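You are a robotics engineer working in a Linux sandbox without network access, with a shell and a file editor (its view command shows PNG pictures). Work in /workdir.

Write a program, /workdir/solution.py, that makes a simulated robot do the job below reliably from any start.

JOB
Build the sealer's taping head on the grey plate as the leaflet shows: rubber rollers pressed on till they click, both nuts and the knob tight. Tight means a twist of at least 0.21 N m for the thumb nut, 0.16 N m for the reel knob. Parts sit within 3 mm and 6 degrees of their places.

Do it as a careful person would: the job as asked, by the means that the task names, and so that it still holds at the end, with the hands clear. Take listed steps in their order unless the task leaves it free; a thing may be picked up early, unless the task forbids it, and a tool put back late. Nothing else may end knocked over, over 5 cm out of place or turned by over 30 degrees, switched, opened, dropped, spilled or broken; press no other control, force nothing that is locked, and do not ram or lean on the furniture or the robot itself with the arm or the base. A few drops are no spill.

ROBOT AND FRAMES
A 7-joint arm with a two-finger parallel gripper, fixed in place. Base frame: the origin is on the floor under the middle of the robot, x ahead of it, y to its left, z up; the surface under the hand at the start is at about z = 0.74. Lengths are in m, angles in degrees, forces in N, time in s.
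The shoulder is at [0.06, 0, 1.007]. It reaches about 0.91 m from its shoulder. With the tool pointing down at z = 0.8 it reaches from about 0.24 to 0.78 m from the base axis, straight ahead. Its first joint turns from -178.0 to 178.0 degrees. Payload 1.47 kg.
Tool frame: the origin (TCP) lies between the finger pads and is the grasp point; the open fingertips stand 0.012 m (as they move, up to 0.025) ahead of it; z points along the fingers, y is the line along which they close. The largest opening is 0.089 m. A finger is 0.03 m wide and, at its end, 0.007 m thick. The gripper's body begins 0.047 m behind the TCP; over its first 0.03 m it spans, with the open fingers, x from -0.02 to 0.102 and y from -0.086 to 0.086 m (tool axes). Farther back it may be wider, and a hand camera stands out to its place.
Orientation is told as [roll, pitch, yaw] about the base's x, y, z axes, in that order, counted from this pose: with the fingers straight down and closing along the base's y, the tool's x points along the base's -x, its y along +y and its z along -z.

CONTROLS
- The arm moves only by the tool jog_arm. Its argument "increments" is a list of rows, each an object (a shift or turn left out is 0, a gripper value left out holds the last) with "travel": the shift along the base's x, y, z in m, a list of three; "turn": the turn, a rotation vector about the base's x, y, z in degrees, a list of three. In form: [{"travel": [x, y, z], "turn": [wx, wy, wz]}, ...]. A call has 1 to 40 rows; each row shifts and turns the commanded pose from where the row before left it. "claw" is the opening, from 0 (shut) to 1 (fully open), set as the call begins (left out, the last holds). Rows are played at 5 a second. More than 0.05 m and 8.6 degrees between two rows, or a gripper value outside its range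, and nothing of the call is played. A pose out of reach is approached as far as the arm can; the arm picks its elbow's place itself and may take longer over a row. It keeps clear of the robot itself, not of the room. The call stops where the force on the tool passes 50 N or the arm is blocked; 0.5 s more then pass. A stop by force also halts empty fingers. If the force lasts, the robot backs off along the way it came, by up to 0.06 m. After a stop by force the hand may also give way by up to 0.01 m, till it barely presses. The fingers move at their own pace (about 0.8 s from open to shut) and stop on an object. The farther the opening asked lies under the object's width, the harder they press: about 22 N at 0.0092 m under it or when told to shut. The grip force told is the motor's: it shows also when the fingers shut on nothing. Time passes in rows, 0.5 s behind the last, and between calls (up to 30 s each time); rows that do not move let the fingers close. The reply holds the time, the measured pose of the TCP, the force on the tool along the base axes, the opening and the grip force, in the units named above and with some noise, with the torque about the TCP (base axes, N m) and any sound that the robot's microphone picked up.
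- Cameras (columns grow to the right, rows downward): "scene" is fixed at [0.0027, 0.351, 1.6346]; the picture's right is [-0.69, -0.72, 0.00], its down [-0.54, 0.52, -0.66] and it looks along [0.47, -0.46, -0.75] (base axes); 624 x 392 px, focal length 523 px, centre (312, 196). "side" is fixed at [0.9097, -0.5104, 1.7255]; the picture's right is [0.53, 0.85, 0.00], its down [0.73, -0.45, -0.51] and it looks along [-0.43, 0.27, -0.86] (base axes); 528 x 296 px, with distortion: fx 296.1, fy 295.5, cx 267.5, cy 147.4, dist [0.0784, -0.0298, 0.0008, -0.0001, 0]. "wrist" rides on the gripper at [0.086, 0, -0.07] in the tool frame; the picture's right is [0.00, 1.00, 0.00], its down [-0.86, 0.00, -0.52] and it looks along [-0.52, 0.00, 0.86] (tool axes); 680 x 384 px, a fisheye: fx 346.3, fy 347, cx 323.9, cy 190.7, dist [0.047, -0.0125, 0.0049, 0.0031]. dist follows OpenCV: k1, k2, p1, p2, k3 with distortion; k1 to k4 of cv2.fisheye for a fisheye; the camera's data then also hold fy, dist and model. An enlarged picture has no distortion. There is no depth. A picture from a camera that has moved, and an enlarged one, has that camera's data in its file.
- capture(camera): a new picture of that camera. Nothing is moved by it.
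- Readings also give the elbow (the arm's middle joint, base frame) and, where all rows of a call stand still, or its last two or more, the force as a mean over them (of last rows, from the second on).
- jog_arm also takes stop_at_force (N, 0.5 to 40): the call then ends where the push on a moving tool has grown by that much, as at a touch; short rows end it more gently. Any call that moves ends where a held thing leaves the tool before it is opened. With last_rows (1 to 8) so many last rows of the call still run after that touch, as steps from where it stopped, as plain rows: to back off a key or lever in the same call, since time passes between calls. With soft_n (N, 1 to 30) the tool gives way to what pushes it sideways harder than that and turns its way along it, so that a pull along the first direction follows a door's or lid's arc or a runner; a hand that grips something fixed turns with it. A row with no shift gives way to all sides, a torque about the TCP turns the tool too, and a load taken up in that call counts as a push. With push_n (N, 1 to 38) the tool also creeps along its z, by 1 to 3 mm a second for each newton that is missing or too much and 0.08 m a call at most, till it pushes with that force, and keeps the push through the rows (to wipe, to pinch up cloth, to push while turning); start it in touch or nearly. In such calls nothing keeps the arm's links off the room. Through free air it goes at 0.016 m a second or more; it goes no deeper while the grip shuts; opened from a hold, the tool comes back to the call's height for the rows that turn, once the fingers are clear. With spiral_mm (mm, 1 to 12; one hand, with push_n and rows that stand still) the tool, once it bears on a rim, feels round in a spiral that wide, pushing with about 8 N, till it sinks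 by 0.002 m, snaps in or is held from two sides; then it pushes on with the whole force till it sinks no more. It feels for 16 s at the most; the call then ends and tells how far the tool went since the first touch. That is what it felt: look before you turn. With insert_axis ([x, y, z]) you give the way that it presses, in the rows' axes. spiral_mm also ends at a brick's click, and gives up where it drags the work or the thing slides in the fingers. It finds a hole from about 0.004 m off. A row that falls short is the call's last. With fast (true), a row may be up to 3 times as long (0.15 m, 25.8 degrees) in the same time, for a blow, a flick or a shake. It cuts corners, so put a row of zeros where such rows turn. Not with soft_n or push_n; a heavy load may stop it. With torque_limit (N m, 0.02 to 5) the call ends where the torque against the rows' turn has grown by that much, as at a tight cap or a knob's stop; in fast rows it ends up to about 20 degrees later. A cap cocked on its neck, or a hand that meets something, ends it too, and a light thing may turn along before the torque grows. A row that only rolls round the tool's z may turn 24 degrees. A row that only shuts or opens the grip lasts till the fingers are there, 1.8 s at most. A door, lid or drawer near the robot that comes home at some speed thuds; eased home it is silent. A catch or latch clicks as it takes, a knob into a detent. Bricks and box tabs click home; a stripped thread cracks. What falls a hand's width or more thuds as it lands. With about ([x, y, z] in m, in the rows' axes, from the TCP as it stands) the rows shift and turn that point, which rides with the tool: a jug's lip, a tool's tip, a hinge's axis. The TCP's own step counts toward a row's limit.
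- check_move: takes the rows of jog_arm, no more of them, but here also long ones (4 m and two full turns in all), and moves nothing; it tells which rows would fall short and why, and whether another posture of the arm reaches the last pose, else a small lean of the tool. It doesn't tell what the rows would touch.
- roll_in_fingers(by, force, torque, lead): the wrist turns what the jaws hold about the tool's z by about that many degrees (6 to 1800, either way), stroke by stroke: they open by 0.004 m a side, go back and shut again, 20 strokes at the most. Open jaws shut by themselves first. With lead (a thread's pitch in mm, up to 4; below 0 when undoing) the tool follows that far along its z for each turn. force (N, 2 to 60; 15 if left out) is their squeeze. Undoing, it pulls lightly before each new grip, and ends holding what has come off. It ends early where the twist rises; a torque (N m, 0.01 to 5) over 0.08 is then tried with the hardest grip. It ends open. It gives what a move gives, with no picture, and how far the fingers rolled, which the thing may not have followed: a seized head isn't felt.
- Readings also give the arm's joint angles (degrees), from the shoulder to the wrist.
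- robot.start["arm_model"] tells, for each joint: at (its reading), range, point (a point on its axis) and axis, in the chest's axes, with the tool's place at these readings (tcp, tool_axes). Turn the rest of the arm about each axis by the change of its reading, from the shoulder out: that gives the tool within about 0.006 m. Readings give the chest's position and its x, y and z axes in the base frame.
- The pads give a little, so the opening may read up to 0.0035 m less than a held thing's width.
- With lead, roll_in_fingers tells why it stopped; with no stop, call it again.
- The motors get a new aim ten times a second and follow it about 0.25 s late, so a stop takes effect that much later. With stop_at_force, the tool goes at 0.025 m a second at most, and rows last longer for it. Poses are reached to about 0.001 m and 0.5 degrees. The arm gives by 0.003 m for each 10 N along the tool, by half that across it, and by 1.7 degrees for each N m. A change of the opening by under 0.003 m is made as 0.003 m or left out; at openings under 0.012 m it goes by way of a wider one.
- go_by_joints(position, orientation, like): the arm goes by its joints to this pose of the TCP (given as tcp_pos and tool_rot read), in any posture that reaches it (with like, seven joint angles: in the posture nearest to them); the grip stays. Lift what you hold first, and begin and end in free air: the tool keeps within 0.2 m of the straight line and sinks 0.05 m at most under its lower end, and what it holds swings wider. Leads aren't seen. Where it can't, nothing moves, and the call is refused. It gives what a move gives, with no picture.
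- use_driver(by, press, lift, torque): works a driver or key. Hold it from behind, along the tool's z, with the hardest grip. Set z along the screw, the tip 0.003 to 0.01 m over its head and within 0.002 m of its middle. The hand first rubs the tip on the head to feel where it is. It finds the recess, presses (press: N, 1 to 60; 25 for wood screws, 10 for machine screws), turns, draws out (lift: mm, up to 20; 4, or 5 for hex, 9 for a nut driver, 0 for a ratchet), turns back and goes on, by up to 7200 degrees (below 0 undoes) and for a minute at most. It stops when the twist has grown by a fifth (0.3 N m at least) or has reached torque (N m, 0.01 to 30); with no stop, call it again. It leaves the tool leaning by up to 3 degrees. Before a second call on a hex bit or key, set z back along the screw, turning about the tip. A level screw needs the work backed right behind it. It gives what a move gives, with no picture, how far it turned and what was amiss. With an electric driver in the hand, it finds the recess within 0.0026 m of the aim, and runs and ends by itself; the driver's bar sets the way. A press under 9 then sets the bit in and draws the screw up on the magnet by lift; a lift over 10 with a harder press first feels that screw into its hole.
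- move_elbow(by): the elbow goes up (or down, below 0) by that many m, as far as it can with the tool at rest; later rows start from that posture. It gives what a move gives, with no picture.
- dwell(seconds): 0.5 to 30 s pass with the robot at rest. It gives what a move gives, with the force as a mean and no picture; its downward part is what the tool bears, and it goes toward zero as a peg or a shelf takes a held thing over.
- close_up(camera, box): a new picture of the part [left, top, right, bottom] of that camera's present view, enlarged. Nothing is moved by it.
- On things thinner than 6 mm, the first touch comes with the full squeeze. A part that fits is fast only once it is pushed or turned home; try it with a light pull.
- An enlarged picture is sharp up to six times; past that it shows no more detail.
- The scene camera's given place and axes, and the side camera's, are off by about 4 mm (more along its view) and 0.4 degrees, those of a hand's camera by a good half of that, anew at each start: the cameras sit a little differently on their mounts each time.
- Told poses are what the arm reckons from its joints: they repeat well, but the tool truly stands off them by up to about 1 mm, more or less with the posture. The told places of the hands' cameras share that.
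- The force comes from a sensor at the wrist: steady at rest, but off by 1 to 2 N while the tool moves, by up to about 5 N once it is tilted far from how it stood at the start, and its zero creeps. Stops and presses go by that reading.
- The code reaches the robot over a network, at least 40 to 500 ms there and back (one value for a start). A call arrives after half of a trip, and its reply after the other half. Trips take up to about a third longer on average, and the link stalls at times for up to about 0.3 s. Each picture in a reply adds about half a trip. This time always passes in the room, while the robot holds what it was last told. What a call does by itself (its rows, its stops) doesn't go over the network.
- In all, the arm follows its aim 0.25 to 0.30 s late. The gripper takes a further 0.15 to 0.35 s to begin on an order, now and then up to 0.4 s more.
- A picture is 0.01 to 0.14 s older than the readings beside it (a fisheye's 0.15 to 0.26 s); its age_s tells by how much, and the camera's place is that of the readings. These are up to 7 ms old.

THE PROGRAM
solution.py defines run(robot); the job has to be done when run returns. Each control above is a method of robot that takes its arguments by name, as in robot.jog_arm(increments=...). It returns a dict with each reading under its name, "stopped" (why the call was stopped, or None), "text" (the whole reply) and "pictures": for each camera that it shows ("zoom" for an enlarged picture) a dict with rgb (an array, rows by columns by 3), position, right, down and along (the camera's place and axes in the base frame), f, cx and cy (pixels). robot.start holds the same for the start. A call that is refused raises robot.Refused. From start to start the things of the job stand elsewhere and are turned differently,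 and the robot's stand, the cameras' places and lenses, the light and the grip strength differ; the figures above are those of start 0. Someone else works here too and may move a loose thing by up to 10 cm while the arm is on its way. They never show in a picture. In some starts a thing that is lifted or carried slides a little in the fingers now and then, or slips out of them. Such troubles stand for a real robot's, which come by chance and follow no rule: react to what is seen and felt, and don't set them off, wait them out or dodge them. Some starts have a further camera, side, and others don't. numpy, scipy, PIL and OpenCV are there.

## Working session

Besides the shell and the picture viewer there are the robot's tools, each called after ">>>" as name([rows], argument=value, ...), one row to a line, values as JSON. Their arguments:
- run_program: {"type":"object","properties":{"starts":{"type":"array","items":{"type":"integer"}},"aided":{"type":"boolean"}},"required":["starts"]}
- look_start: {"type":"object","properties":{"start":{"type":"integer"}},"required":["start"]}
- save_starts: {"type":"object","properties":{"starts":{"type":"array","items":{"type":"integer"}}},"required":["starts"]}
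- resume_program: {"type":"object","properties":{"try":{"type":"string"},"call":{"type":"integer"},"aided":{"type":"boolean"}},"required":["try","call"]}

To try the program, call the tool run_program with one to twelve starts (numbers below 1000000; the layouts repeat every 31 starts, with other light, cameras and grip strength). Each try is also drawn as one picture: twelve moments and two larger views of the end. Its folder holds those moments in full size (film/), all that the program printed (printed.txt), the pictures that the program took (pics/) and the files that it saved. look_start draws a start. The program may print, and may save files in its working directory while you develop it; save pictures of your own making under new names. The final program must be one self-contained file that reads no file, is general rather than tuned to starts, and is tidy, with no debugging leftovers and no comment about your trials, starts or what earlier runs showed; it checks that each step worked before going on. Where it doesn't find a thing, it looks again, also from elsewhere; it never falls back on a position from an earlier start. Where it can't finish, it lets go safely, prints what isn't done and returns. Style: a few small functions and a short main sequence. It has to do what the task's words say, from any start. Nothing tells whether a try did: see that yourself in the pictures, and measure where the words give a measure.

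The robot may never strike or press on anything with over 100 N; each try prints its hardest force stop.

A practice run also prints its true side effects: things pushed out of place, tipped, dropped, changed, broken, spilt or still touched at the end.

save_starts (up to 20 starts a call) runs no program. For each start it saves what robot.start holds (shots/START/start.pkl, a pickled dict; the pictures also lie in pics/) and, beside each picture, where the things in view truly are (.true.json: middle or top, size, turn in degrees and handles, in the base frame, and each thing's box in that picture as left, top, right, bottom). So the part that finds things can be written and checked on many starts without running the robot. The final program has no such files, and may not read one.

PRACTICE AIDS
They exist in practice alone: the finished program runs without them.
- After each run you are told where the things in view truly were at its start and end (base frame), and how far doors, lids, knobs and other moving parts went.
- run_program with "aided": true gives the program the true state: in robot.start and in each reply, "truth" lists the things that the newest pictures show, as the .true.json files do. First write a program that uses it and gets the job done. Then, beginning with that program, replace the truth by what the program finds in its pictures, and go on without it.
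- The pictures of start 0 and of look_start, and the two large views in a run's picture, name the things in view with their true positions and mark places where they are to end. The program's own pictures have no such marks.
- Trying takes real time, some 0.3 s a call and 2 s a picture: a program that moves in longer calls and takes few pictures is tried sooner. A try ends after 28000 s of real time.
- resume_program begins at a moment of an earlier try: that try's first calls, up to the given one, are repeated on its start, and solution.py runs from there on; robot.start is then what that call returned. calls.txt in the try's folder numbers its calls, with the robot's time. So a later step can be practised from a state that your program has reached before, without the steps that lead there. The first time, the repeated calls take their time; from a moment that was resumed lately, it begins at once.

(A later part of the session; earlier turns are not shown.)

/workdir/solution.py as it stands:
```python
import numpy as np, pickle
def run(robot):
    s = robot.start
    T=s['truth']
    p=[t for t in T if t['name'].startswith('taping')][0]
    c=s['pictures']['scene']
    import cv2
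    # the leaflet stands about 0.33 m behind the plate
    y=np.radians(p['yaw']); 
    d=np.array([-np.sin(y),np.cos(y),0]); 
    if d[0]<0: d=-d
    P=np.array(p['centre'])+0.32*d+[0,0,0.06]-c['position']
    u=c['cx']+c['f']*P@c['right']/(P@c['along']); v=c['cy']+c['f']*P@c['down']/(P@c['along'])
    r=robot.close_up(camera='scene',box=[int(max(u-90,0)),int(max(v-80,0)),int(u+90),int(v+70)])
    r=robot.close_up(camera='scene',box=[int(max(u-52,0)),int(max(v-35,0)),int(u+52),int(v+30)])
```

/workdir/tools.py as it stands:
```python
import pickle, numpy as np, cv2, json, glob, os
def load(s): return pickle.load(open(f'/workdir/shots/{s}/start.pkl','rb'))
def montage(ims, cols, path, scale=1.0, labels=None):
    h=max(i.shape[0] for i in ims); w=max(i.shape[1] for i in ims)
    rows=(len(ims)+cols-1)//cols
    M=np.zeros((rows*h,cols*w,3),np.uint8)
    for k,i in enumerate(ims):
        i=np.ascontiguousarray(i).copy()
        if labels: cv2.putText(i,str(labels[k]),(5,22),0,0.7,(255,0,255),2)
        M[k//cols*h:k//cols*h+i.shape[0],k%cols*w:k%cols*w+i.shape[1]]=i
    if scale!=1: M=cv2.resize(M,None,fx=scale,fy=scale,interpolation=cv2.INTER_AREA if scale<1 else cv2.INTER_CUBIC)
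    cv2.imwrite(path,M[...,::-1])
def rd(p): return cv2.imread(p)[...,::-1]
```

>>> run_program(starts=[1,2,4,11,13,17], aided=true)

```text
start 1: the program ran to its end; ended at 1 s after 2 calls; force stops 0; side effects: none; picture: runs/006_start1/film.png
truly, at the start (base frame, m): taping head plate middle [0.475, 0.295, 0.784], turned -49.0 degrees; long swing arm middle [0.157, 0.563, 0.77], turned 126.0 degrees; short swing arm middle [0.123, 0.457, 0.77], turned 124.0 degrees; knurled roller middle [0.262, 0.473, 0.767], turned 148.0 degrees; guide roller middle [0.335, 0.546, 0.775], turned -81.0 degrees; spacer tube middle [0.577, 0.391, 0.769], turned 117.0 degrees; spacer tube middle [0.191, 0.421, 0.769], turned -45.0 degrees; wiping brush middle [0.271, 0.406, 0.764], turned -124.0 degrees; cover plate middle [0.399, 0.17, 0.748], turned -42.0 degrees; reel hub middle [0.763, 0.298, 0.772], turned -45.0 degrees; parcel tape roll middle [0.667, 0.053, 0.764], turned -59.0 degrees; rubber roller middle [0.455, 0.551, 0.757], turned -80.0 degrees; rubber roller middle [0.06, 0.535, 0.757], turned 9.0 degrees; thumb nut middle [0.835, -0.039, 0.747], turned 124.0 degrees; thumb nut middle [0.723, 0.166, 0.747], turned -6.0 degrees; reel knob middle [0.753, -0.027, 0.75], turned 84.0 degrees
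truly, at the end (base frame, m): taping head plate middle [0.475, 0.295, 0.784], turned -49.0 degrees; long swing arm middle [0.157, 0.563, 0.77], turned 126.0 degrees; short swing arm middle [0.123, 0.457, 0.77], turned 124.0 degrees; knurled roller middle [0.262, 0.473, 0.767], turned 148.0 degrees; guide roller middle [0.335, 0.546, 0.775], turned -81.0 degrees; spacer tube middle [0.577, 0.391, 0.769], turned 117.0 degrees; spacer tube middle [0.191, 0.421, 0.769], turned -45.0 degrees; wiping brush middle [0.271, 0.406, 0.764], turned -124.0 degrees; cover plate middle [0.399, 0.17, 0.748], turned -42.0 degrees; reel hub middle [0.763, 0.298, 0.772], turned -45.0 degrees; parcel tape roll middle [0.667, 0.053, 0.764], turned -59.0 degrees; rubber roller middle [0.455, 0.551, 0.757], turned -80.0 degrees; rubber roller middle [0.06, 0.535, 0.757], turned 9.0 degrees; thumb nut middle [0.835, -0.039, 0.747], turned 124.0 degrees; thumb nut middle [0.723, 0.166, 0.747], turned -6.0 degrees; reel knob middle [0.753, -0.027, 0.75], turned 84.0 degrees

start 2: the program ran to its end; ended at 1 s after 2 calls; force stops 0; side effects: none; picture: runs/006_start2/film.png
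truly, at the start (base frame, m): taping head plate middle [0.535, -0.02, 0.784], turned -90.0 degrees; long swing arm middle [0.434, 0.293, 0.77], turned -174.0 degrees; short swing arm middle [0.368, 0.36, 0.77], turned -160.0 degrees; knurled roller middle [0.397, 0.183, 0.767], turned 128.0 degrees; guide roller middle [0.588, 0.307, 0.775], turned -123.0 degrees; spacer tube middle [0.479, 0.24, 0.769], turned 52.0 degrees; spacer tube middle [0.696, -0.001, 0.769], turned -150.0 degrees; wiping brush middle [0.474, 0.181, 0.764], turned -80.0 degrees; cover plate middle [0.379, -0.055, 0.748], turned 114.0 degrees; reel hub middle [0.661, -0.272, 0.772], turned -67.0 degrees; parcel tape roll middle [0.671, -0.469, 0.764], turned -109.0 degrees; rubber roller middle [0.527, 0.451, 0.757], turned -161.0 degrees; rubber roller middle [0.7, 0.137, 0.757], turned 38.0 degrees; thumb nut middle [0.483, -0.233, 0.747], turned -31.0 degrees; thumb nut middle [0.394, -0.332, 0.747], turned -8.0 degrees; reel knob middle [0.503, -0.326, 0.75], turned -49.0 degrees
truly, at the end (base frame, m): taping head plate middle [0.535, -0.02, 0.784], turned -90.0 degrees; long swing arm middle [0.434, 0.293, 0.77], turned -174.0 degrees; short swing arm middle [0.368, 0.36, 0.77], turned -160.0 degrees; knurled roller middle [0.397, 0.183, 0.767], turned 128.0 degrees; guide roller middle [0.588, 0.307, 0.775], turned -123.0 degrees; spacer tube middle [0.479, 0.24, 0.769], turned 52.0 degrees; spacer tube middle [0.696, -0.001, 0.769], turned -150.0 degrees; wiping brush middle [0.474, 0.181, 0.764], turned -80.0 degrees; cover plate middle [0.379, -0.055, 0.748], turned 114.0 degrees; reel hub middle [0.661, -0.272, 0.772], turned -67.0 degrees; parcel tape roll middle [0.671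, -0.469, 0.764], turned -109.0 degrees; rubber roller middle [0.527, 0.451, 0.757], turned -161.0 degrees; rubber roller middle [0.7, 0.137, 0.757], turned 38.0 degrees; thumb nut middle [0.483, -0.233, 0.747], turned -31.0 degrees; thumb nut middle [0.394, -0.332, 0.747], turned -8.0 degrees; reel knob middle [0.503, -0.326, 0.75], turned -49.0 degrees

start 4: the program ran to its end; ended at 0 s after 2 calls; force stops 0; side effects: none; picture: runs/006_start4/film.png
truly, at the start (base frame, m): taping head plate middle [0.493, -0.208, 0.784], turned -94.0 degrees; long swing arm middle [0.432, 0.256, 0.77], turned 52.0 degrees; short swing arm middle [0.322, -0.146, 0.77], turned 138.0 degrees; knurled roller middle [0.614, -0.138, 0.767], turned -123.0 degrees; guide roller middle [0.643, 0.028, 0.767], turned -44.0 degrees; spacer tube middle [0.533, 0.264, 0.769], turned 134.0 degrees; spacer tube middle [0.438, 0.009, 0.769], turned -178.0 degrees; wiping brush middle [0.707, 0.132, 0.764], turned 23.0 degrees; cover plate middle [0.31, -0.311, 0.748], turned -81.0 degrees; reel hub middle [0.482, -0.457, 0.772], turned 56.0 degrees; parcel tape roll middle [0.587, -0.611, 0.764], turned 113.0 degrees; rubber roller middle [0.364, 0.048, 0.757], turned 67.0 degrees; rubber roller middle [0.41, 0.145, 0.757], turned -34.0 degrees; thumb nut middle [0.359, -0.507, 0.747], turned 153.0 degrees; thumb nut middle [0.362, -0.6, 0.747], turned -64.0 degrees; reel knob middle [0.468, -0.628, 0.75], turned 127.0 degrees
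truly, at the end (base frame, m): taping head plate middle [0.493, -0.208, 0.784], turned -94.0 degrees; long swing arm middle [0.432, 0.256, 0.77], turned 52.0 degrees; short swing arm middle [0.322, -0.146, 0.77], turned 138.0 degrees; knurled roller middle [0.614, -0.138, 0.767], turned -123.0 degrees; guide roller middle [0.643, 0.028, 0.767], turned -44.0 degrees; spacer tube middle [0.533, 0.264, 0.769], turned 134.0 degrees; spacer tube middle [0.438, 0.009, 0.769], turned -178.0 degrees; wiping brush middle [0.707, 0.132, 0.764], turned 23.0 degrees; cover plate middle [0.31, -0.311, 0.748], turned -81.0 degrees; reel hub middle [0.482, -0.457, 0.772], turned 56.0 degrees; parcel tape roll middle [0.587, -0.611, 0.764], turned 113.0 degrees; rubber roller middle [0.364, 0.048, 0.757], turned 67.0 degrees; rubber roller middle [0.41, 0.145, 0.757], turned -34.0 degrees; thumb nut middle [0.359, -0.507, 0.747], turned 153.0 degrees; thumb nut middle [0.362, -0.6, 0.747], turned -64.0 degrees; reel knob middle [0.468, -0.628, 0.75], turned 127.0 degrees

start 11: the program ran to its end; ended at 1 s after 2 calls; force stops 0; side effects: none; picture: runs/006_start11/film.png
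truly, at the start (base frame, m): taping head plate middle [0.538, -0.127, 0.784], turned -85.0 degrees; long swing arm middle [0.354, 0.322, 0.77], turned 5.0 degrees; short swing arm middle [0.394, 0.242, 0.77], turned -128.0 degrees; knurled roller middle [0.288, 0.071, 0.767], turned 110.0 degrees; guide roller middle [0.441, 0.187, 0.75], turned -87.0 degrees; spacer tube middle [0.407, 0.052, 0.769], turned 88.0 degrees; spacer tube middle [0.505, 0.061, 0.754], turned 174.0 degrees; wiping brush middle [0.353, 0.06, 0.764], turned -42.0 degrees; cover plate middle [0.362, -0.167, 0.748], turned 90.0 degrees; reel hub middle [0.587, -0.394, 0.772], turned -95.0 degrees; parcel tape roll middle [0.603, -0.523, 0.764], turned 90.0 degrees; rubber roller middle [0.654, 0.126, 0.757], turned -149.0 degrees; rubber roller middle [0.67, 0.305, 0.757], turned -110.0 degrees; thumb nut middle [0.378, -0.472, 0.747], turned -106.0 degrees; thumb nut middle [0.498, -0.365, 0.747], turned -166.0 degrees; reel knob middle [0.436, -0.582, 0.75], turned -75.0 degrees
truly, at the end (base frame, m): taping head plate middle [0.538, -0.127, 0.784], turned -85.0 degrees; long swing arm middle [0.354, 0.322, 0.77], turned 5.0 degrees; short swing arm middle [0.394, 0.242, 0.77], turned -128.0 degrees; knurled roller middle [0.288, 0.071, 0.767], turned 110.0 degrees; guide roller middle [0.441, 0.187, 0.75], turned -87.0 degrees; spacer tube middle [0.407, 0.052, 0.769], turned 88.0 degrees; spacer tube middle [0.505, 0.061, 0.754], turned 174.0 degrees; wiping brush middle [0.353, 0.06, 0.764], turned -42.0 degrees; cover plate middle [0.362, -0.167, 0.748], turned 90.0 degrees; reel hub middle [0.587, -0.394, 0.772], turned -95.0 degrees; parcel tape roll middle [0.603, -0.523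, 0.764], turned 90.0 degrees; rubber roller middle [0.654, 0.126, 0.757], turned -149.0 degrees; rubber roller middle [0.67, 0.305, 0.757], turned -110.0 degrees; thumb nut middle [0.378, -0.472, 0.747], turned -106.0 degrees; thumb nut middle [0.498, -0.365, 0.747], turned -166.0 degrees; reel knob middle [0.436, -0.582, 0.75], turned -75.0 degrees

start 13: the program ran to its end; ended at 1 s after 2 calls; force stops 0; side effects: none; picture: runs/006_start13/film.png
truly, at the start (base frame, m): taping head plate middle [0.433, -0.095, 0.784], turned -88.0 degrees; long swing arm middle [0.696, 0.115, 0.77], turned -136.0 degrees; short swing arm middle [0.523, 0.388, 0.77], turned -138.0 degrees; knurled roller middle [0.616, -0.117, 0.767], turned -152.0 degrees; guide roller middle [0.514, 0.117, 0.775], turned -13.0 degrees; spacer tube middle [0.291, 0.242, 0.769], turned 126.0 degrees; spacer tube middle [0.341, 0.278, 0.769], turned 74.0 degrees; wiping brush middle [0.372, 0.158, 0.764], turned 7.0 degrees; cover plate middle [0.273, -0.191, 0.748], turned 78.0 degrees; reel hub middle [0.481, -0.384, 0.772], turned 133.0 degrees; parcel tape roll middle [0.618, -0.544, 0.764], turned -24.0 degrees; rubber roller middle [0.279, 0.031, 0.757], turned 77.0 degrees; rubber roller middle [0.691, 0.232, 0.757], turned 150.0 degrees; thumb nut middle [0.568, -0.284, 0.747], turned -116.0 degrees; thumb nut middle [0.331, -0.574, 0.747], turned 61.0 degrees; reel knob middle [0.453, -0.511, 0.75], turned -24.0 degrees
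truly, at the end (base frame, m): taping head plate middle [0.433, -0.095, 0.784], turned -88.0 degrees; long swing arm middle [0.696, 0.115, 0.77], turned -136.0 degrees; short swing arm middle [0.523, 0.388, 0.77], turned -138.0 degrees; knurled roller middle [0.616, -0.117, 0.767], turned -152.0 degrees; guide roller middle [0.514, 0.117, 0.775], turned -13.0 degrees; spacer tube middle [0.291, 0.242, 0.769], turned 126.0 degrees; spacer tube middle [0.341, 0.278, 0.769], turned 74.0 degrees; wiping brush middle [0.372, 0.158, 0.764], turned 7.0 degrees; cover plate middle [0.273, -0.191, 0.748], turned 78.0 degrees; reel hub middle [0.481, -0.384, 0.772], turned 133.0 degrees; parcel tape roll middle [0.618, -0.544, 0.764], turned -24.0 degrees; rubber roller middle [0.279, 0.031, 0.757], turned 77.0 degrees; rubber roller middle [0.691, 0.232, 0.757], turned 150.0 degrees; thumb nut middle [0.568, -0.284, 0.747], turned -116.0 degrees; thumb nut middle [0.331, -0.574, 0.747], turned 61.0 degrees; reel knob middle [0.453, -0.511, 0.75], turned -24.0 degrees

start 17: the program ran to its end; ended at 0 s after 2 calls; force stops 0; side effects: none; picture: runs/006_start17/film.png
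truly, at the start (base frame, m): taping head plate middle [0.493, -0.201, 0.784], turned -88.0 degrees; long swing arm middle [0.361, 0.202, 0.77], turned 144.0 degrees; short swing arm middle [0.405, 0.001, 0.77], turned 178.0 degrees; knurled roller middle [0.588, -0.003, 0.775], turned -144.0 degrees; guide roller middle [0.558, 0.297, 0.767], turned -40.0 degrees; spacer tube middle [0.32, 0.128, 0.769], turned 132.0 degrees; spacer tube middle [0.465, 0.152, 0.769], turned -136.0 degrees; wiping brush middle [0.314, 0.015, 0.764], turned 34.0 degrees; cover plate middle [0.32, -0.303, 0.748], turned 82.0 degrees; reel hub middle [0.521, -0.493, 0.772], turned -17.0 degrees; parcel tape roll middle [0.578, -0.681, 0.764], turned 81.0 degrees; rubber roller middle [0.502, 0.281, 0.757], turned -168.0 degrees; rubber roller middle [0.338, -0.122, 0.757], turned 36.0 degrees; thumb nut middle [0.635, -0.282, 0.747], turned -2.0 degrees; thumb nut middle [0.414, -0.637, 0.747], turned 176.0 degrees; reel knob middle [0.299, -0.503, 0.75], turned 129.0 degrees
truly, at the end (base frame, m): taping head plate middle [0.493, -0.201, 0.784], turned -88.0 degrees; long swing arm middle [0.361, 0.202, 0.77], turned 144.0 degrees; short swing arm middle [0.405, 0.001, 0.77], turned 178.0 degrees; knurled roller middle [0.588, -0.003, 0.775], turned -144.0 degrees; guide roller middle [0.558, 0.297, 0.767], turned -40.0 degrees; spacer tube middle [0.32, 0.128, 0.769], turned 132.0 degrees; spacer tube middle [0.465, 0.152, 0.769], turned -136.0 degrees; wiping brush middle [0.314, 0.015, 0.764], turned 34.0 degrees; cover plate middle [0.32, -0.303, 0.748], turned 82.0 degrees; reel hub middle [0.521, -0.493, 0.772], turned -17.0 degrees; parcel tape roll middle [0.578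, -0.681, 0.764], turned 81.0 degrees; rubber roller middle [0.502, 0.281, 0.757], turned -168.0 degrees; rubber roller middle [0.338, -0.122, 0.757], turned 36.0 degrees; thumb nut middle [0.635, -0.282, 0.747], turned -2.0 degrees; thumb nut middle [0.414, -0.637, 0.747], turned 176.0 degrees; reel knob middle [0.299, -0.503, 0.75], turned 129.0 degrees
```

```bash
cd /workdir; python3 - <<'E'
from tools import *
fs=sorted(glob.glob('runs/006_start*/pics/002_zoom.png'))
montage([rd(f) for f in fs],3,'tmp/leaf.png',1,[f.split('/')[1] for f in fs])
E
```

```text
(no output)
```

View /workdir/tmp/leaf.png

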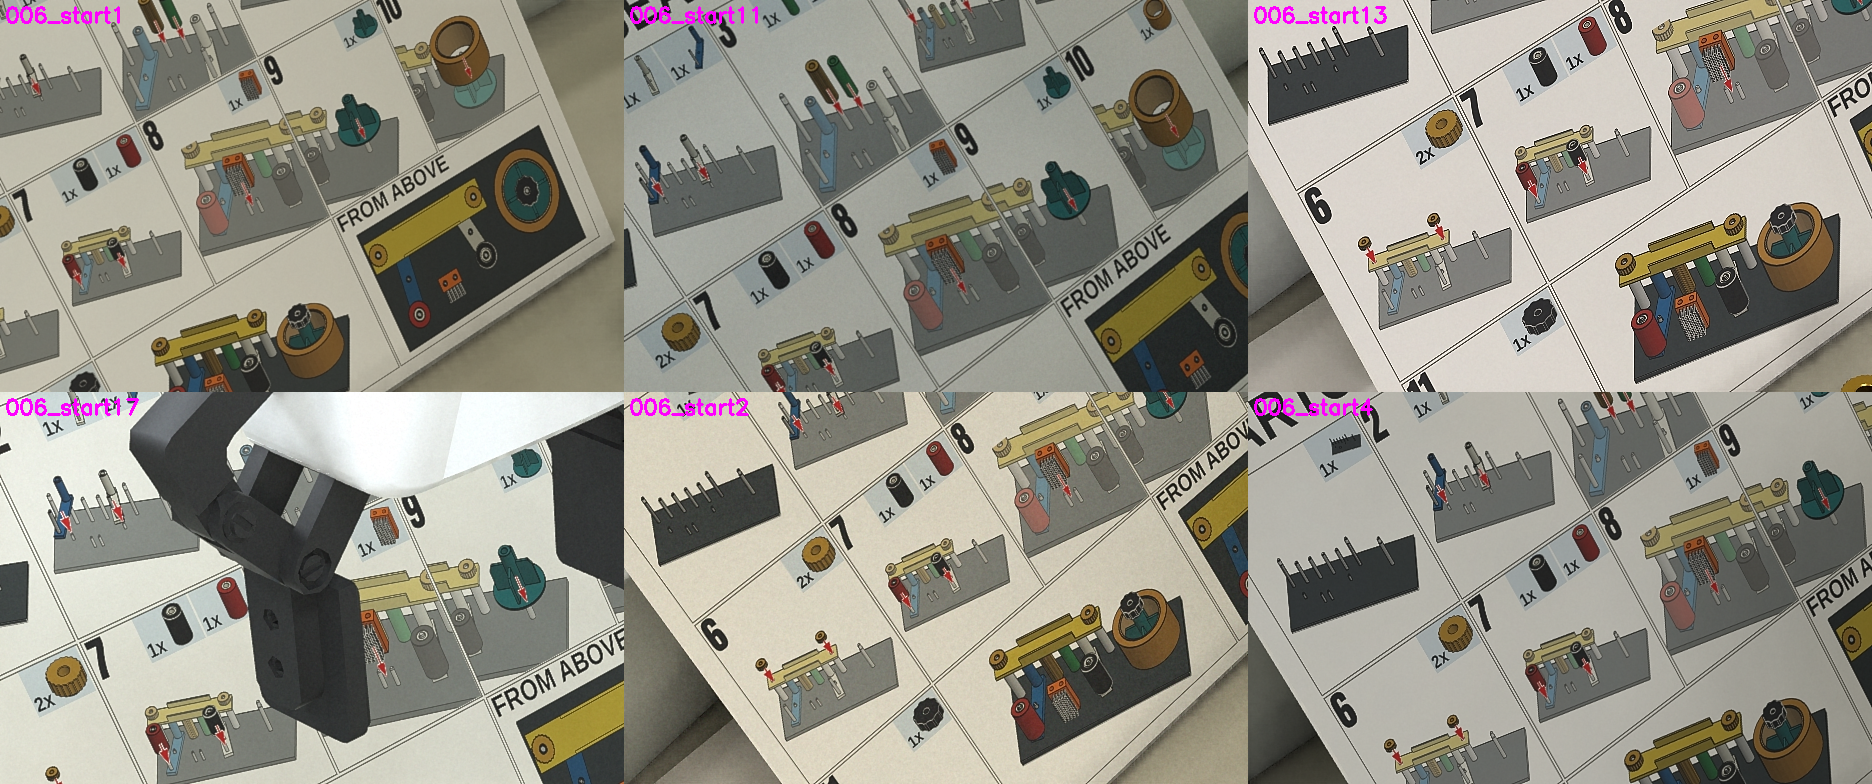

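```bash
cd /workdir; cat runs/005_start0/pics/003_wrist.json; echo; cat runs/005_start0/pics/004_zoom.json; echo; cat runs/005_start0/pics/012_zoom.json; echo; python3 - <<'E'
from tools import *
from scipy.spatial.transform import Rotation as Ro
np.set_printoptions(precision=4,suppress=True,linewidth=150)
for s in [0,1,2,3,4,5,31,32]:
    d=load(s); c=d['pictures']['wrist']; m=d['arm_model']
    R=Ro.from_euler('xyz',d['tool_rot'],degrees=True).as_matrix()@np.diag([-1,1,-1])
    print(s,R.T@(c['position']-d['tcp_pos']),R.T@c['right'],R.T@c['along'],c['f'],c['fy'],c['cx'],c['cy'],c['dist'])
E
cat > base.py <<'E'
import numpy as np, cv2, pickle
from scipy.spatial.transform import Rotation as Ro
DOWN=np.diag([-1.,1,-1])
def rot(v): return Ro.from_rotvec(np.radians(v)).as_matrix()
def rz(a): return rot([0,0,a])
class H:
    def __init__(s,robot):
        s.r=robot; s.last=robot.start; s.wr=robot.start['pictures']['wrist']; s.log=[]
        s.cp=s.R.T@(np.array(s.wr['position'])-s.p); s.cR=s.R.T@np.array([s.wr['right'],s.wr['down'],s.wr['along']]).T
    @property
    def p(s): return np.array(s.last['tcp_pos'])
    @property
    def R(s): return Ro.from_euler('xyz',s.last['tool_rot'],degrees=True).as_matrix()@DOWN
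    def rel(s):
        return -s.last['joint angles'][6]
    def go(s,p,R=None,step=.04,turn=8,**k):
        R=s.R if R is None else R
        d=np.array(p)-s.p; w=np.degrees(Ro.from_matrix(R@s.R.T).as_rotvec())
        n=int(max(np.linalg.norm(d)/step,np.linalg.norm(w)/turn))+1
        rows=[{'travel':list(d/n),'turn':list(w/n)}]*n
        while rows:
            s.last=s.r.jog_arm(increments=rows[:40],**k); rows=rows[40:]
            if s.last['stopped']: print('STOP',s.last['text']); break
        return s.last
    def down(s,p,rel,**k):
        # rel: yaw relative to the azimuth, 0 = camera outward
        p0=s.p; az0=np.degrees(np.arctan2(p0[1],p0[0]-.06)); az1=np.degrees(np.arctan2(p[1],p[0]-.06))
        y0=az0+180+s.rel(); y1=az1+180+rel
        n=int(max(abs(y1-y0)/80,abs(az1-az0)/30))+1
        r0=np.hypot(p0[1],p0[0]-.06); r1=np.hypot(p[1],p[0]-.06)
        for i in range(1,n+1):
            t=i/n; a=np.radians(az0+(az1-az0)*t); r=r0+(r1-r0)*t
            s.go([.06+r*np.cos(a),r*np.sin(a),p0[2]+(p[2]-p0[2])*t],rz(y0+(y1-y0)*t)@DOWN,**k)
    def claw(s,w):
        s.last=s.r.jog_arm(increments=[{}],claw=float(np.clip(w/.089,0,1))); return s.last
    def px(s,P):
        q=(s.cR.T@(s.R.T@(np.array(P)-s.p)-s.cp)); r=np.hypot(q[0],q[1]); th=np.arctan2(r,q[2]); k=s.wr['dist']
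        th=th*(1+k[0]*th**2+k[1]*th**4+k[2]*th**6+k[3]*th**8)
        return np.array([s.wr['cx']+s.wr['f']*th*q[0]/r,s.wr['cy']+s.wr['fy']*th*q[1]/r]),np.linalg.norm(q)
    def zoom(s,P,rad,tag=''):
        u,d=s.px(P); h=min(max(57,346*rad/d),191); u=np.clip(u,h,[680-h,384-h])
        r=s.r.close_up(camera='wrist',box=[int(u[0]-h),int(u[1]-h),int(u[0]+h),int(u[1]+h)])
        s.log.append(dict(tag=tag,pic=r['pictures']['zoom'],p=s.p,R=s.R,q=s.last['joint angles'],w=s.last['gripper_width'],truth=r.get('truth'))); return r
    def cap(s,tag=''):
        r=s.r.capture(camera='wrist')
        s.log.append(dict(tag=tag,pic=r['pictures']['wrist'],p=s.p,R=s.R,q=s.last['joint angles'],w=s.last['gripper_width'],truth=r.get('truth'))); return r
    def scene(s,P,cam='scene',h=52,tag=''):
        c=s.r.start['pictures'][cam]; P=np.array(P)-c['position']
        u=c['cx']+c['f']*P@c['right']/(P@c['along']); v=c['cy']+c['f']*P@c['down']/(P@c['along'])
        r=s.r.close_up(camera=cam,box=[int(u-h),int(v-h*.62),int(u+h),int(v+h*.62)])
        s.log.append(dict(tag=tag,pic=r['pictures']['zoom'],p=s.p,R=s.R,q=s.last['joint angles'],w=s.last['gripper_width'],truth=r.get('truth'))); return r
    def still(s): s.last=s.r.dwell(seconds=.5); return s.last
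    def save(s): pickle.dump(s.log,open('log.pkl','wb'))
E
cat base.py > solution.py; cat >> solution.py <<'E'
def run(robot):
    h=H(robot); T=robot.start['truth']
    h.down([.45,-.2,1.02],0)
    print(h.last['text'])
    pl=np.array(T[0]['centre'])
    for rel,off in ((0,0),(90,0),(-90,0),(170,0)):
        h.down(pl+[0,0,.2],rel); h.still(); h.cap('plate'); h.zoom(pl,.2,'plate')
        print(h.last['tcp_pos'],h.last['tool_rot'],h.last['joint angles'])
    for i,t in enumerate(T[1:]):
        c=np.array(t['centre']); r=np.hypot(c[0]-.06,c[1])
        if r>.7: continue
        for rel in ((-80,80) if i%2 else (80,-80)):
            h.down([c[0],c[1],.89],rel); h.still(); h.zoom(c,max(t['size'])*.65,t['name'])
    h.down([.45,.1,.95],0); 
    for yaw in (135,45):
        h.go(h.p,rz(yaw+90)@DOWN)
        for w in (.089,.04,.02,0):
            h.claw(w); h.still(); print(w,h.last['gripper_width'],h.last['grip_force']); h.scene(h.p+[0,0,.05],h=90,tag='grip')
    h.save()
E
```

```text
{"position": [0.5054, -0.1905, 1.0102], "right": [0.0023, 1.0, -0.0003], "down": [0.5129, -0.0009, 0.8585], "along": [0.8585, -0.0021, -0.5129], "f": 346.3, "cx": 323.9, "cy": 190.7, "fy": 347.0, "dist": [0.047, -0.0125, 0.0049, 0.0031], "model": "fisheye", "age_s": 0.217}
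{"position": [0.5054, -0.1905, 1.0102], "right": [0.0023, 1.0, -0.0003], "down": [0.5129, -0.0009, 0.8585], "along": [0.8585, -0.0021, -0.5129], "f": 1526.6, "cx": 1047.5, "cy": 1030.1, "age_s": 0.196}
{"position": [0.5054, -0.1905, 1.0102], "right": [0.0023, 1.0, -0.0003], "down": [0.5129, -0.0009, 0.8585], "along": [0.8585, -0.0021, -0.5129], "f": 1557.8, "cx": -490.8, "cy": 704.2, "age_s": 0.225}
0 [ 0.0854 -0.0009 -0.0707] [-0.0024  1.     -0.0017] [-0.517   0.0001  0.856 ] 346.3 347.0 323.9 190.7 [ 0.047  -0.0125  0.0049  0.0031]
1 [ 0.0852  0.0008 -0.0709] [-0.0017  1.     -0.0001] [-0.5184 -0.0008  0.8551] 346.3 347.0 323.9 190.7 [ 0.047  -0.0125  0.0049  0.0031]
2 [ 0.0856 -0.0005 -0.0705] [-0.0001  1.     -0.0006] [-0.5166  0.0004  0.8563] 346.3 347.0 323.9 190.7 [ 0.047  -0.0125  0.0049  0.0031]
3 [ 0.0864 -0.0004 -0.0708] [-0.0016  1.      0.0006] [-0.5174 -0.0014  0.8557] 346.3 347.0 323.9 190.7 [ 0.047  -0.0125  0.0049  0.0031]
4 [ 0.0847 -0.0005 -0.0711] [-0.0006  1.     -0.0007] [-0.5176  0.0002  0.8556] 346.3 347.0 323.9 190.7 [ 0.047  -0.0125  0.0049  0.0031]
5 [ 0.0854 -0.0007 -0.0708] [0.0007 1.     0.0009] [-0.516  -0.0004  0.8566] 346.3 347.0 323.9 190.7 [ 0.047  -0.0125  0.0049  0.0031]
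31 [ 0.0858 -0.0006 -0.0708] [-0.0008  1.     -0.0006] [-0.5156  0.0001  0.8569] 346.3 347.0 323.9 190.7 [ 0.047  -0.0125  0.0049  0.0031]
32 [ 0.0859 -0.0009 -0.0708] [-0.0013  1.      0.0003] [-0.5169 -0.0009  0.856 ] 346.3 347.0 323.9 190.7 [ 0.047  -0.0125  0.0049  0.0031]
```

>>> run_program(starts=[0], aided=true)

```text
start 0: the program ran to its end; ended at 207 s after 157 calls; force stops 0; side effects: none; picture: runs/007_start0/film.png
truly, at the start (base frame, m): taping head plate middle [0.472, -0.201, 0.784], turned -84.0 degrees; long swing arm middle [0.645, 0.169, 0.77], turned 117.0 degrees; short swing arm middle [0.327, 0.064, 0.77], turned 162.0 degrees; knurled roller middle [0.387, -0.001, 0.767], turned 75.0 degrees; guide roller middle [0.673, 0.007, 0.767], turned 72.0 degrees; spacer tube middle [0.429, 0.073, 0.769], turned 41.0 degrees; spacer tube middle [0.652, -0.111, 0.769], turned 155.0 degrees; wiping brush middle [0.614, -0.204, 0.764], turned 73.0 degrees; cover plate middle [0.3, -0.297, 0.748], turned 98.0 degrees; reel hub middle [0.542, -0.453, 0.772], turned -61.0 degrees; parcel tape roll middle [0.43, -0.648, 0.764], turned -97.0 degrees; rubber roller middle [0.526, 0.266, 0.757], turned 131.0 degrees; rubber roller middle [0.322, -0.116, 0.757], turned -54.0 degrees; thumb nut middle [0.691, -0.5, 0.747], turned -18.0 degrees; thumb nut middle [0.357, -0.486, 0.747], turned -112.0 degrees; reel knob middle [0.416, -0.533, 0.75], turned 74.0 degrees
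truly, at the end (base frame, m): taping head plate middle [0.472, -0.201, 0.784], turned -84.0 degrees; long swing arm middle [0.645, 0.169, 0.77], turned 117.0 degrees; short swing arm middle [0.327, 0.064, 0.77], turned 162.0 degrees; knurled roller middle [0.387, -0.001, 0.767], turned 75.0 degrees; guide roller middle [0.673, 0.007, 0.767], turned 72.0 degrees; spacer tube middle [0.429, 0.073, 0.769], turned 41.0 degrees; spacer tube middle [0.652, -0.111, 0.769], turned 155.0 degrees; wiping brush middle [0.614, -0.204, 0.764], turned 73.0 degrees; cover plate middle [0.3, -0.297, 0.748], turned 98.0 degrees; reel hub middle [0.542, -0.453, 0.772], turned -61.0 degrees; parcel tape roll middle [0.43, -0.648, 0.764], turned -97.0 degrees; rubber roller middle [0.526, 0.266, 0.757], turned 131.0 degrees; rubber roller middle [0.322, -0.116, 0.757], turned -54.0 degrees; thumb nut middle [0.691, -0.5, 0.747], turned -18.0 degrees; thumb nut middle [0.357, -0.486, 0.747], turned -112.0 degrees; reel knob middle [0.416, -0.533, 0.75], turned 74.0 degrees
clock: 5.2
tcp_pos: [0.4496, -0.1998, 1.0208]
tool_rot: [0.1, 0.2, 152.6]
force: [-0.1, 0.2, -0.2]
torque: [-0.03, -0.03, 0.0]
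gripper_width: 0.0889
grip_force: 0.0
joint angles: [-29.5, -7.9, 2.3, 116.7, 0.2, 71.0, 0.1]
elbow: [0.071, -0.0041, 1.304]
joints allow a turn about the tool's z of: [170.0, -170.0]
chest position: [-0.0, -0.0001, 1.007]
chest axes: [[1.0, 0.0, 0.0], [0.0, 1.0, 0.0], [0.0, 0.0, 1.0]]
[0.4722, -0.201, 0.9845] [0.1, 0.1, 154.0] [-28.8, -2.8, 2.7, 117.2, 0.1, 65.4, -0.1]
[0.472, -0.2014, 0.9831] [-0.1, -0.1, -115.9] [-25.9, -2.6, -0.1, 117.2, -0.1, 65.6, -90.0]
[0.4717, -0.2009, 0.9842] [0.0, 0.2, 64.0] [-27.6, -2.7, 1.7, 117.2, -0.1, 65.6, 90.1]
[0.4726, -0.2015, 0.9843] [0.1, 0.0, -35.9] [-20.0, -2.6, -6.0, 117.0, -0.2, 65.6, -169.9]
0.089 0.0889 0.1
0.04 0.04 0.0
0.02 0.02 0.1
0 0.0 18.2
0.089 0.0889 0.0
0.04 0.04 0.1
0.02 0.02 0.0
0 0.0 16.9
```

```bash
cd /workdir; ls runs/007_start0; python3 - <<'E'
from tools import *
L=pickle.load(open('runs/007_start0/log.pkl','rb'))
z=[l for l in L if l['tag'] not in('plate','grip')]
print(len(z),[(l['tag'],l['pic']['rgb'].shape[:2],round(l['pic']['f'])) for l in z[::2]])
montage([l['pic']['rgb'] for l in z],6,'tmp/a.png',0.47,list(range(len(z))))
g=[l for l in L if l['tag']=='grip']
montage([l['pic']['rgb'] for l in g],4,'tmp/b.png',0.75)
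g=[l for l in L if l['tag']=='plate']
montage([l['pic']['rgb'] for l in g[::2]],2,'tmp/c.png',1)
E
```

```text
calls.txt
film
film.png
log.pkl
pics
printed.txt
solution.py
26 [('long swing arm', (680, 680), 861), ('short swing arm', (680, 680), 1056), ('knurled roller', (680, 680), 1934), ('guide roller', (680, 680), 1964), ('spacer tube', (680, 680), 1816), ('spacer tube', (680, 680), 1832), ('wiping brush', (680, 680), 1997), ('cover plate', (680, 680), 505), ('reel hub', (680, 680), 1092), ('rubber roller', (680, 680), 1992), ('rubber roller', (680, 680), 1990), ('thumb nut', (680, 680), 1982), ('reel knob', (680, 680), 1987)]
```

View /workdir/tmp/a.png

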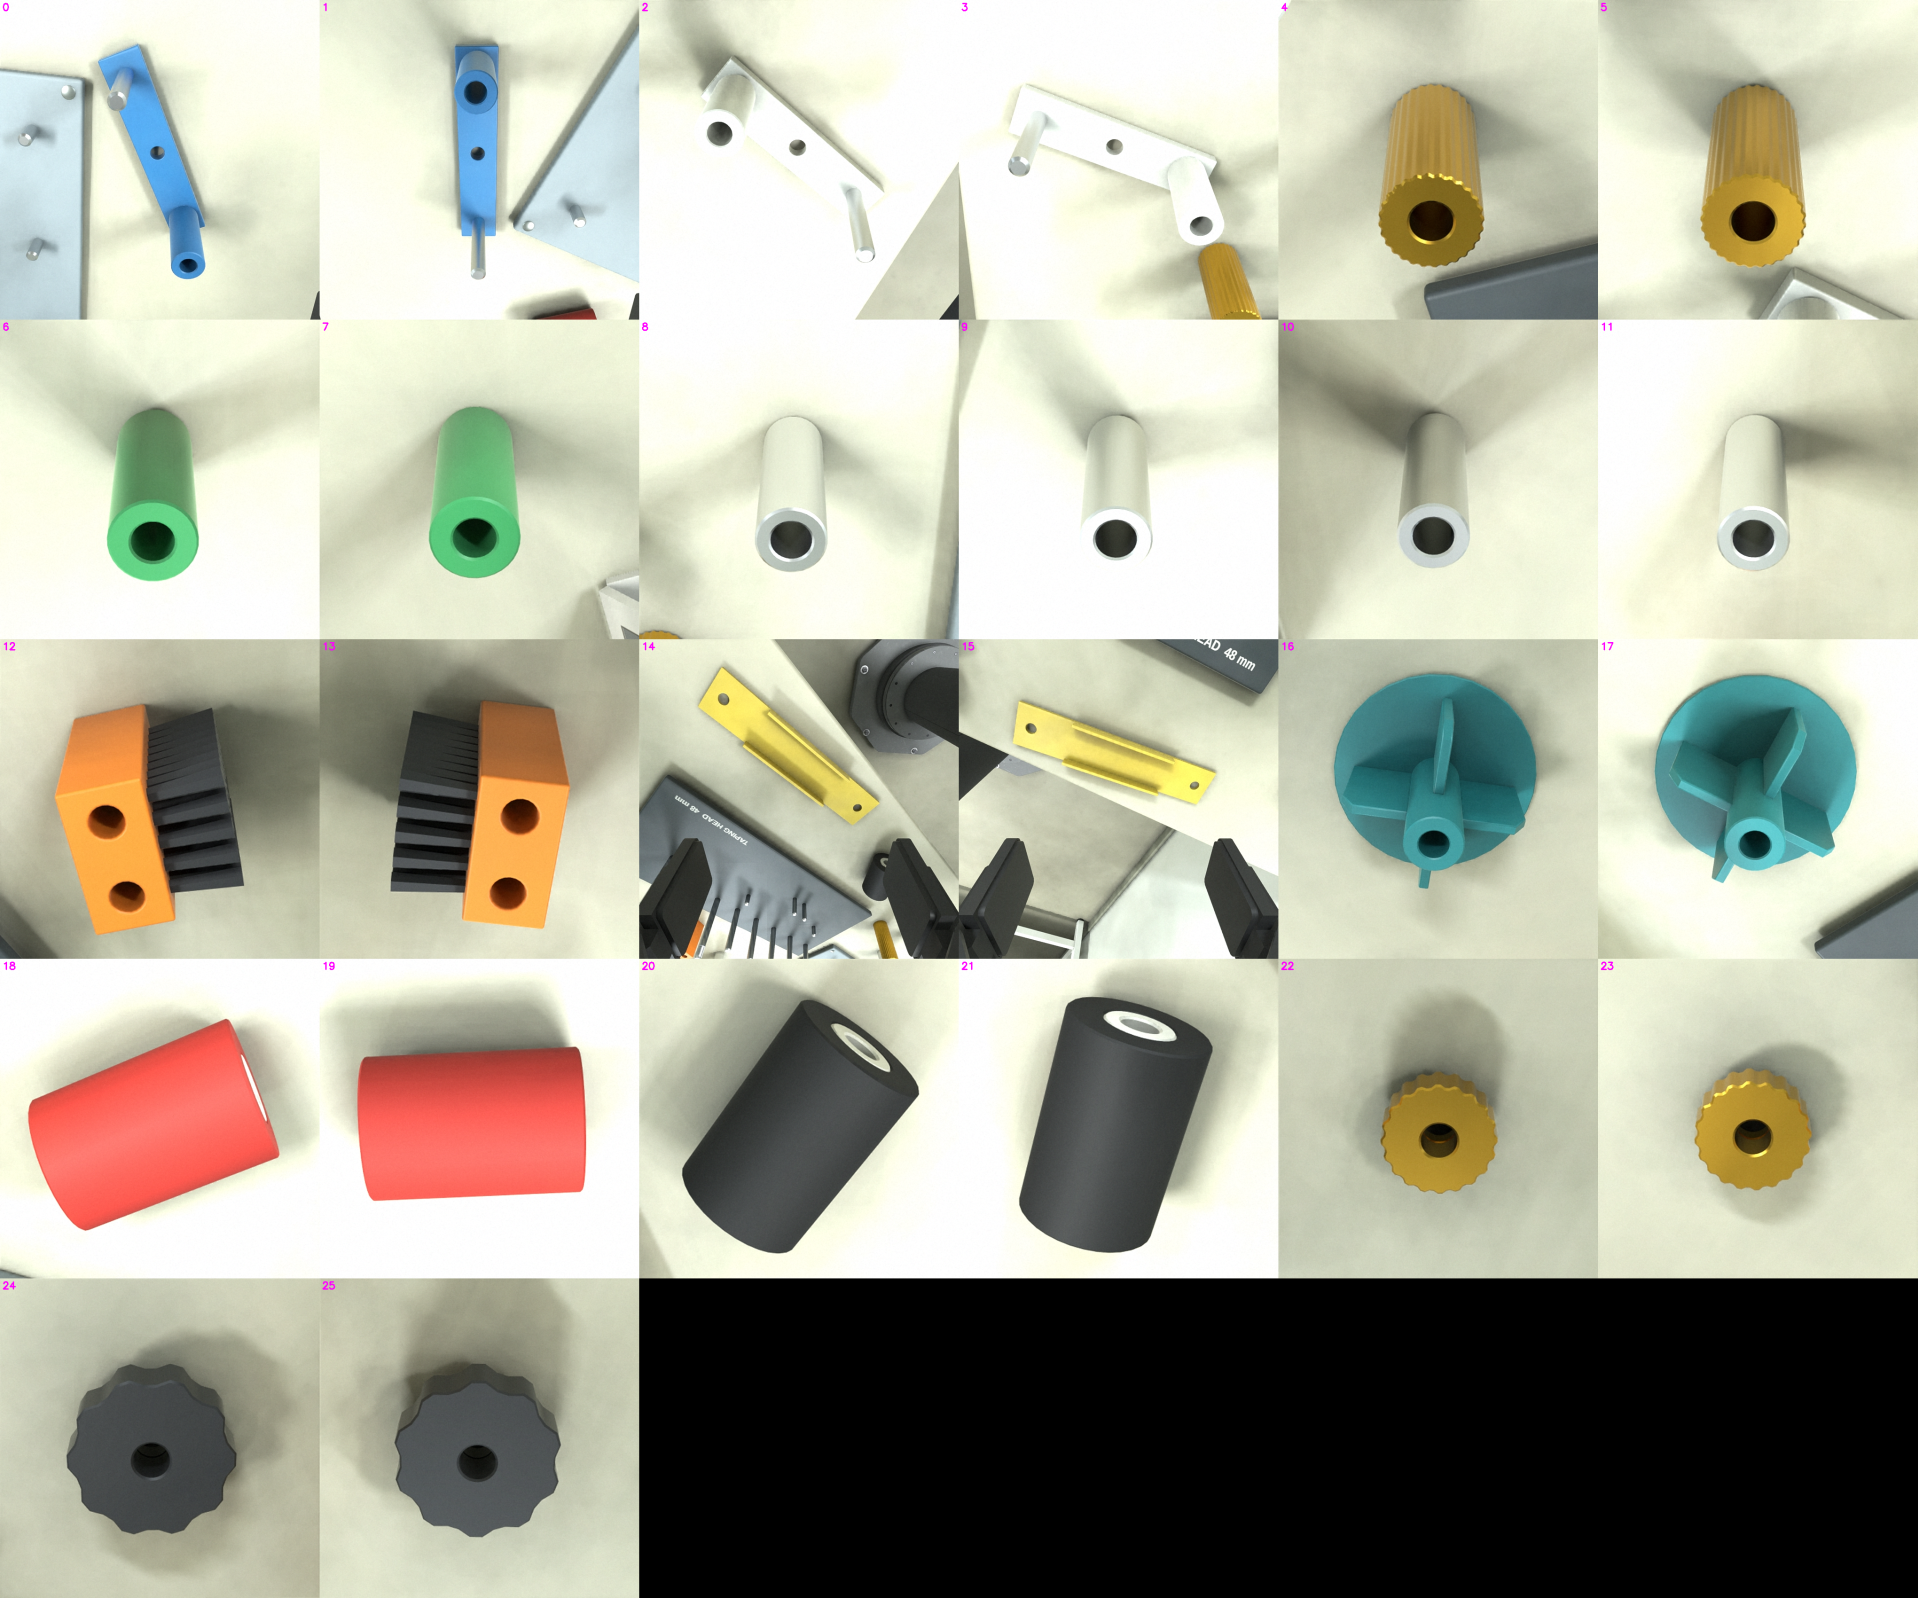

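View /workdir/tmp/b.png

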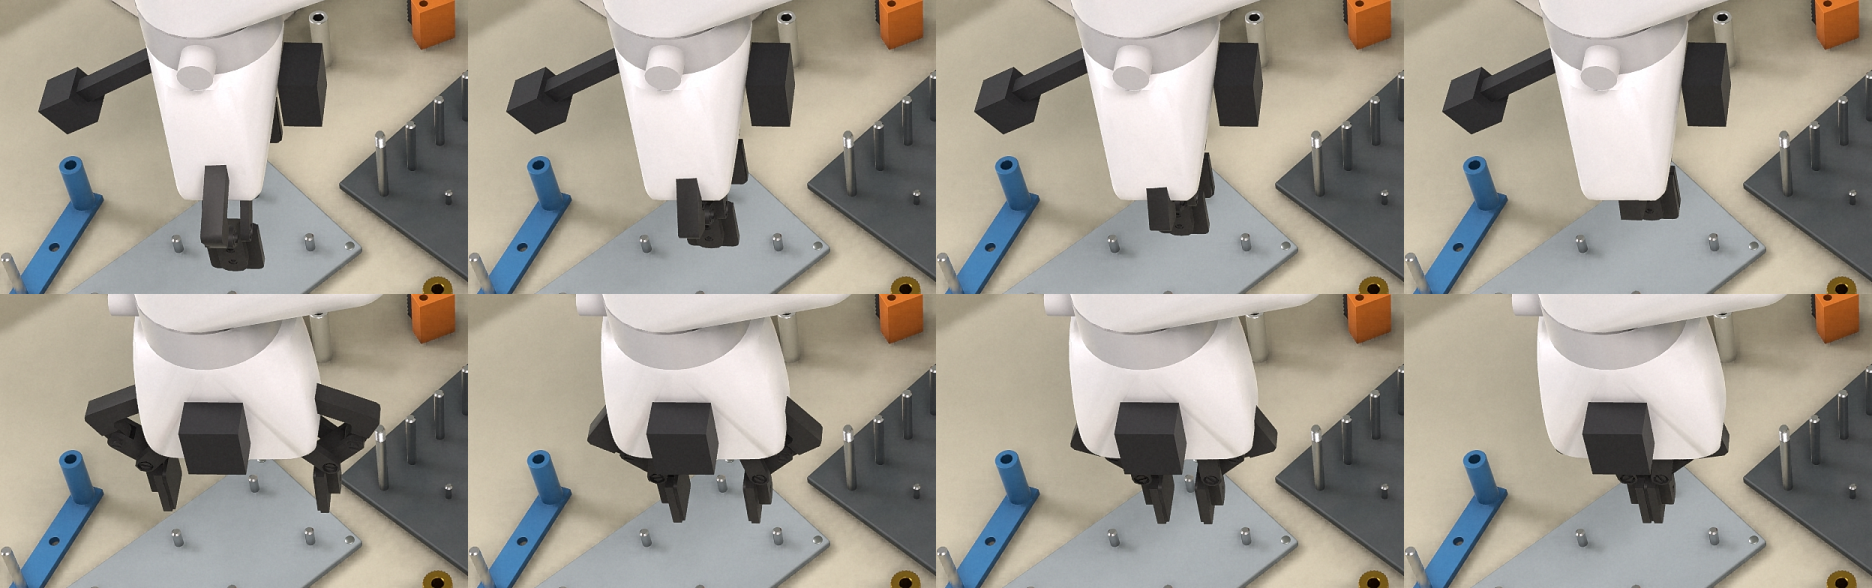

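View /workdir/tmp/c.png

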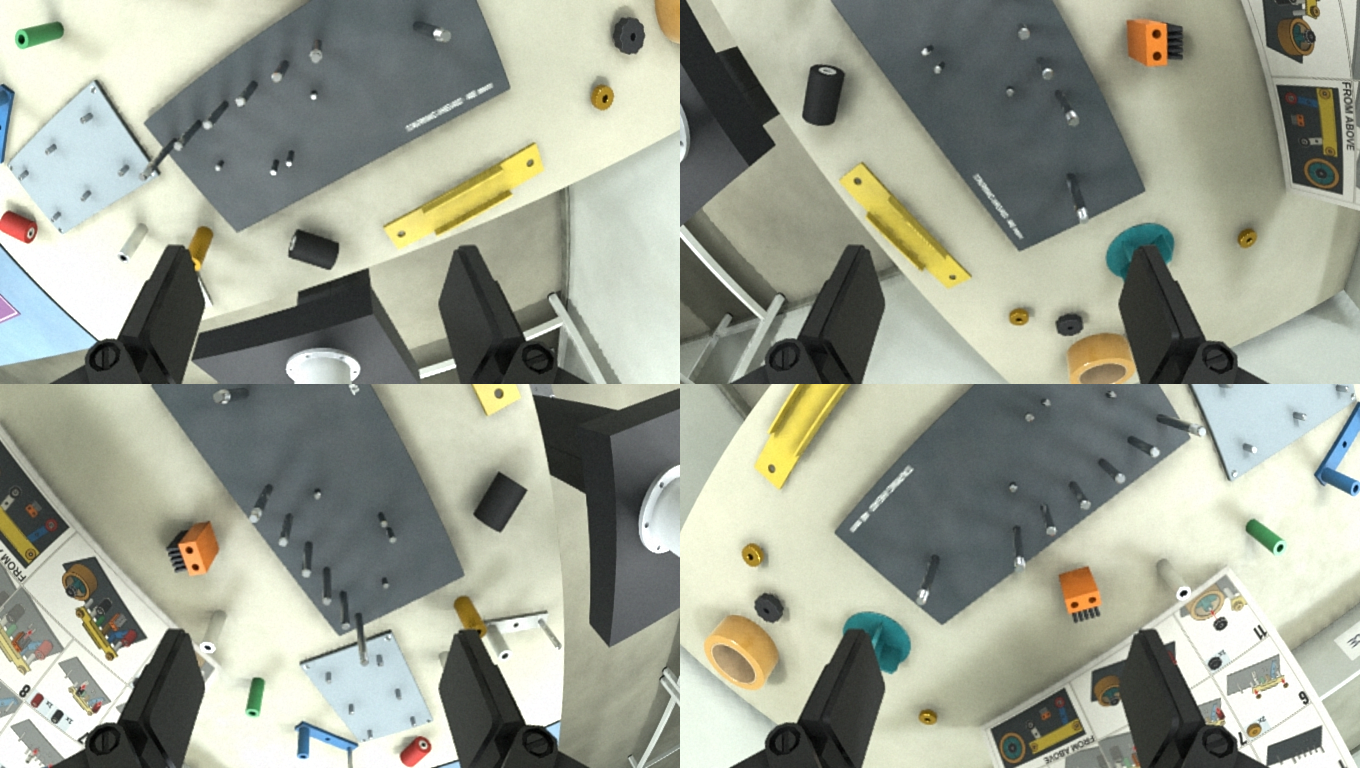

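```bash
cd /workdir; cat > geo.py <<'E'
from tools import *
from scipy.optimize import least_squares
from scipy.spatial.transform import Rotation as Ro
np.set_printoptions(precision=4,suppress=True,linewidth=170)
def rect(pic,c,yaw,z,half,res,d=np.zeros(6)):
    n=[int(2*h/res) for h in half]
    u,v=np.meshgrid(np.arange(n[0])*res-half[0],half[1]-np.arange(n[1])*res)
    a=np.radians(yaw); P=np.stack([c[0]+u*np.cos(a)-v*np.sin(a),c[1]+u*np.sin(a)+v*np.cos(a),u*0+z],-1)
    uv=proj(pic,P,d).astype(np.float32)
    return cv2.remap(pic['rgb'],uv[...,0],uv[...,1],cv2.INTER_LINEAR)
def proj(pic,P,d=np.zeros(6)):
    A=np.array([pic['right'],pic['down'],pic['along']]).T
    q=((P-pic['position'])@A-d[:3])@Ro.from_rotvec(d[3:]).as_matrix()
    return np.stack([pic['cx']+pic['f']*q[...,0]/q[...,2],pic['cy']+pic['f']*q[...,1]/q[...,2]],-1)
def grid(im,half,res,step=.01):
    im=im.copy()
    for k in range(-30,31):
        x=int(round((k*step+half[0])/res)); y=int(round((half[1]-k*step)/res))
        cv2.line(im,(x,0),(x,8 if k%5 else 2000),(255,0,255),1); cv2.line(im,(0,y),(8 if k%5 else 2000,y),(255,0,255),1)
    return im
E
python3 - <<'E'
from geo import *
L=pickle.load(open('runs/007_start0/log.pkl','rb'))
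g=[l for l in L if l['tag']=='plate'][1::2]
ims=[grid(rect(l['pic'],(.472,-.201),-84,.748,(.18,.1),.0004),(.18,.1),.0004) for l in g]
montage(ims,2,'tmp/a.png')
E
```

```text
(no output)
```

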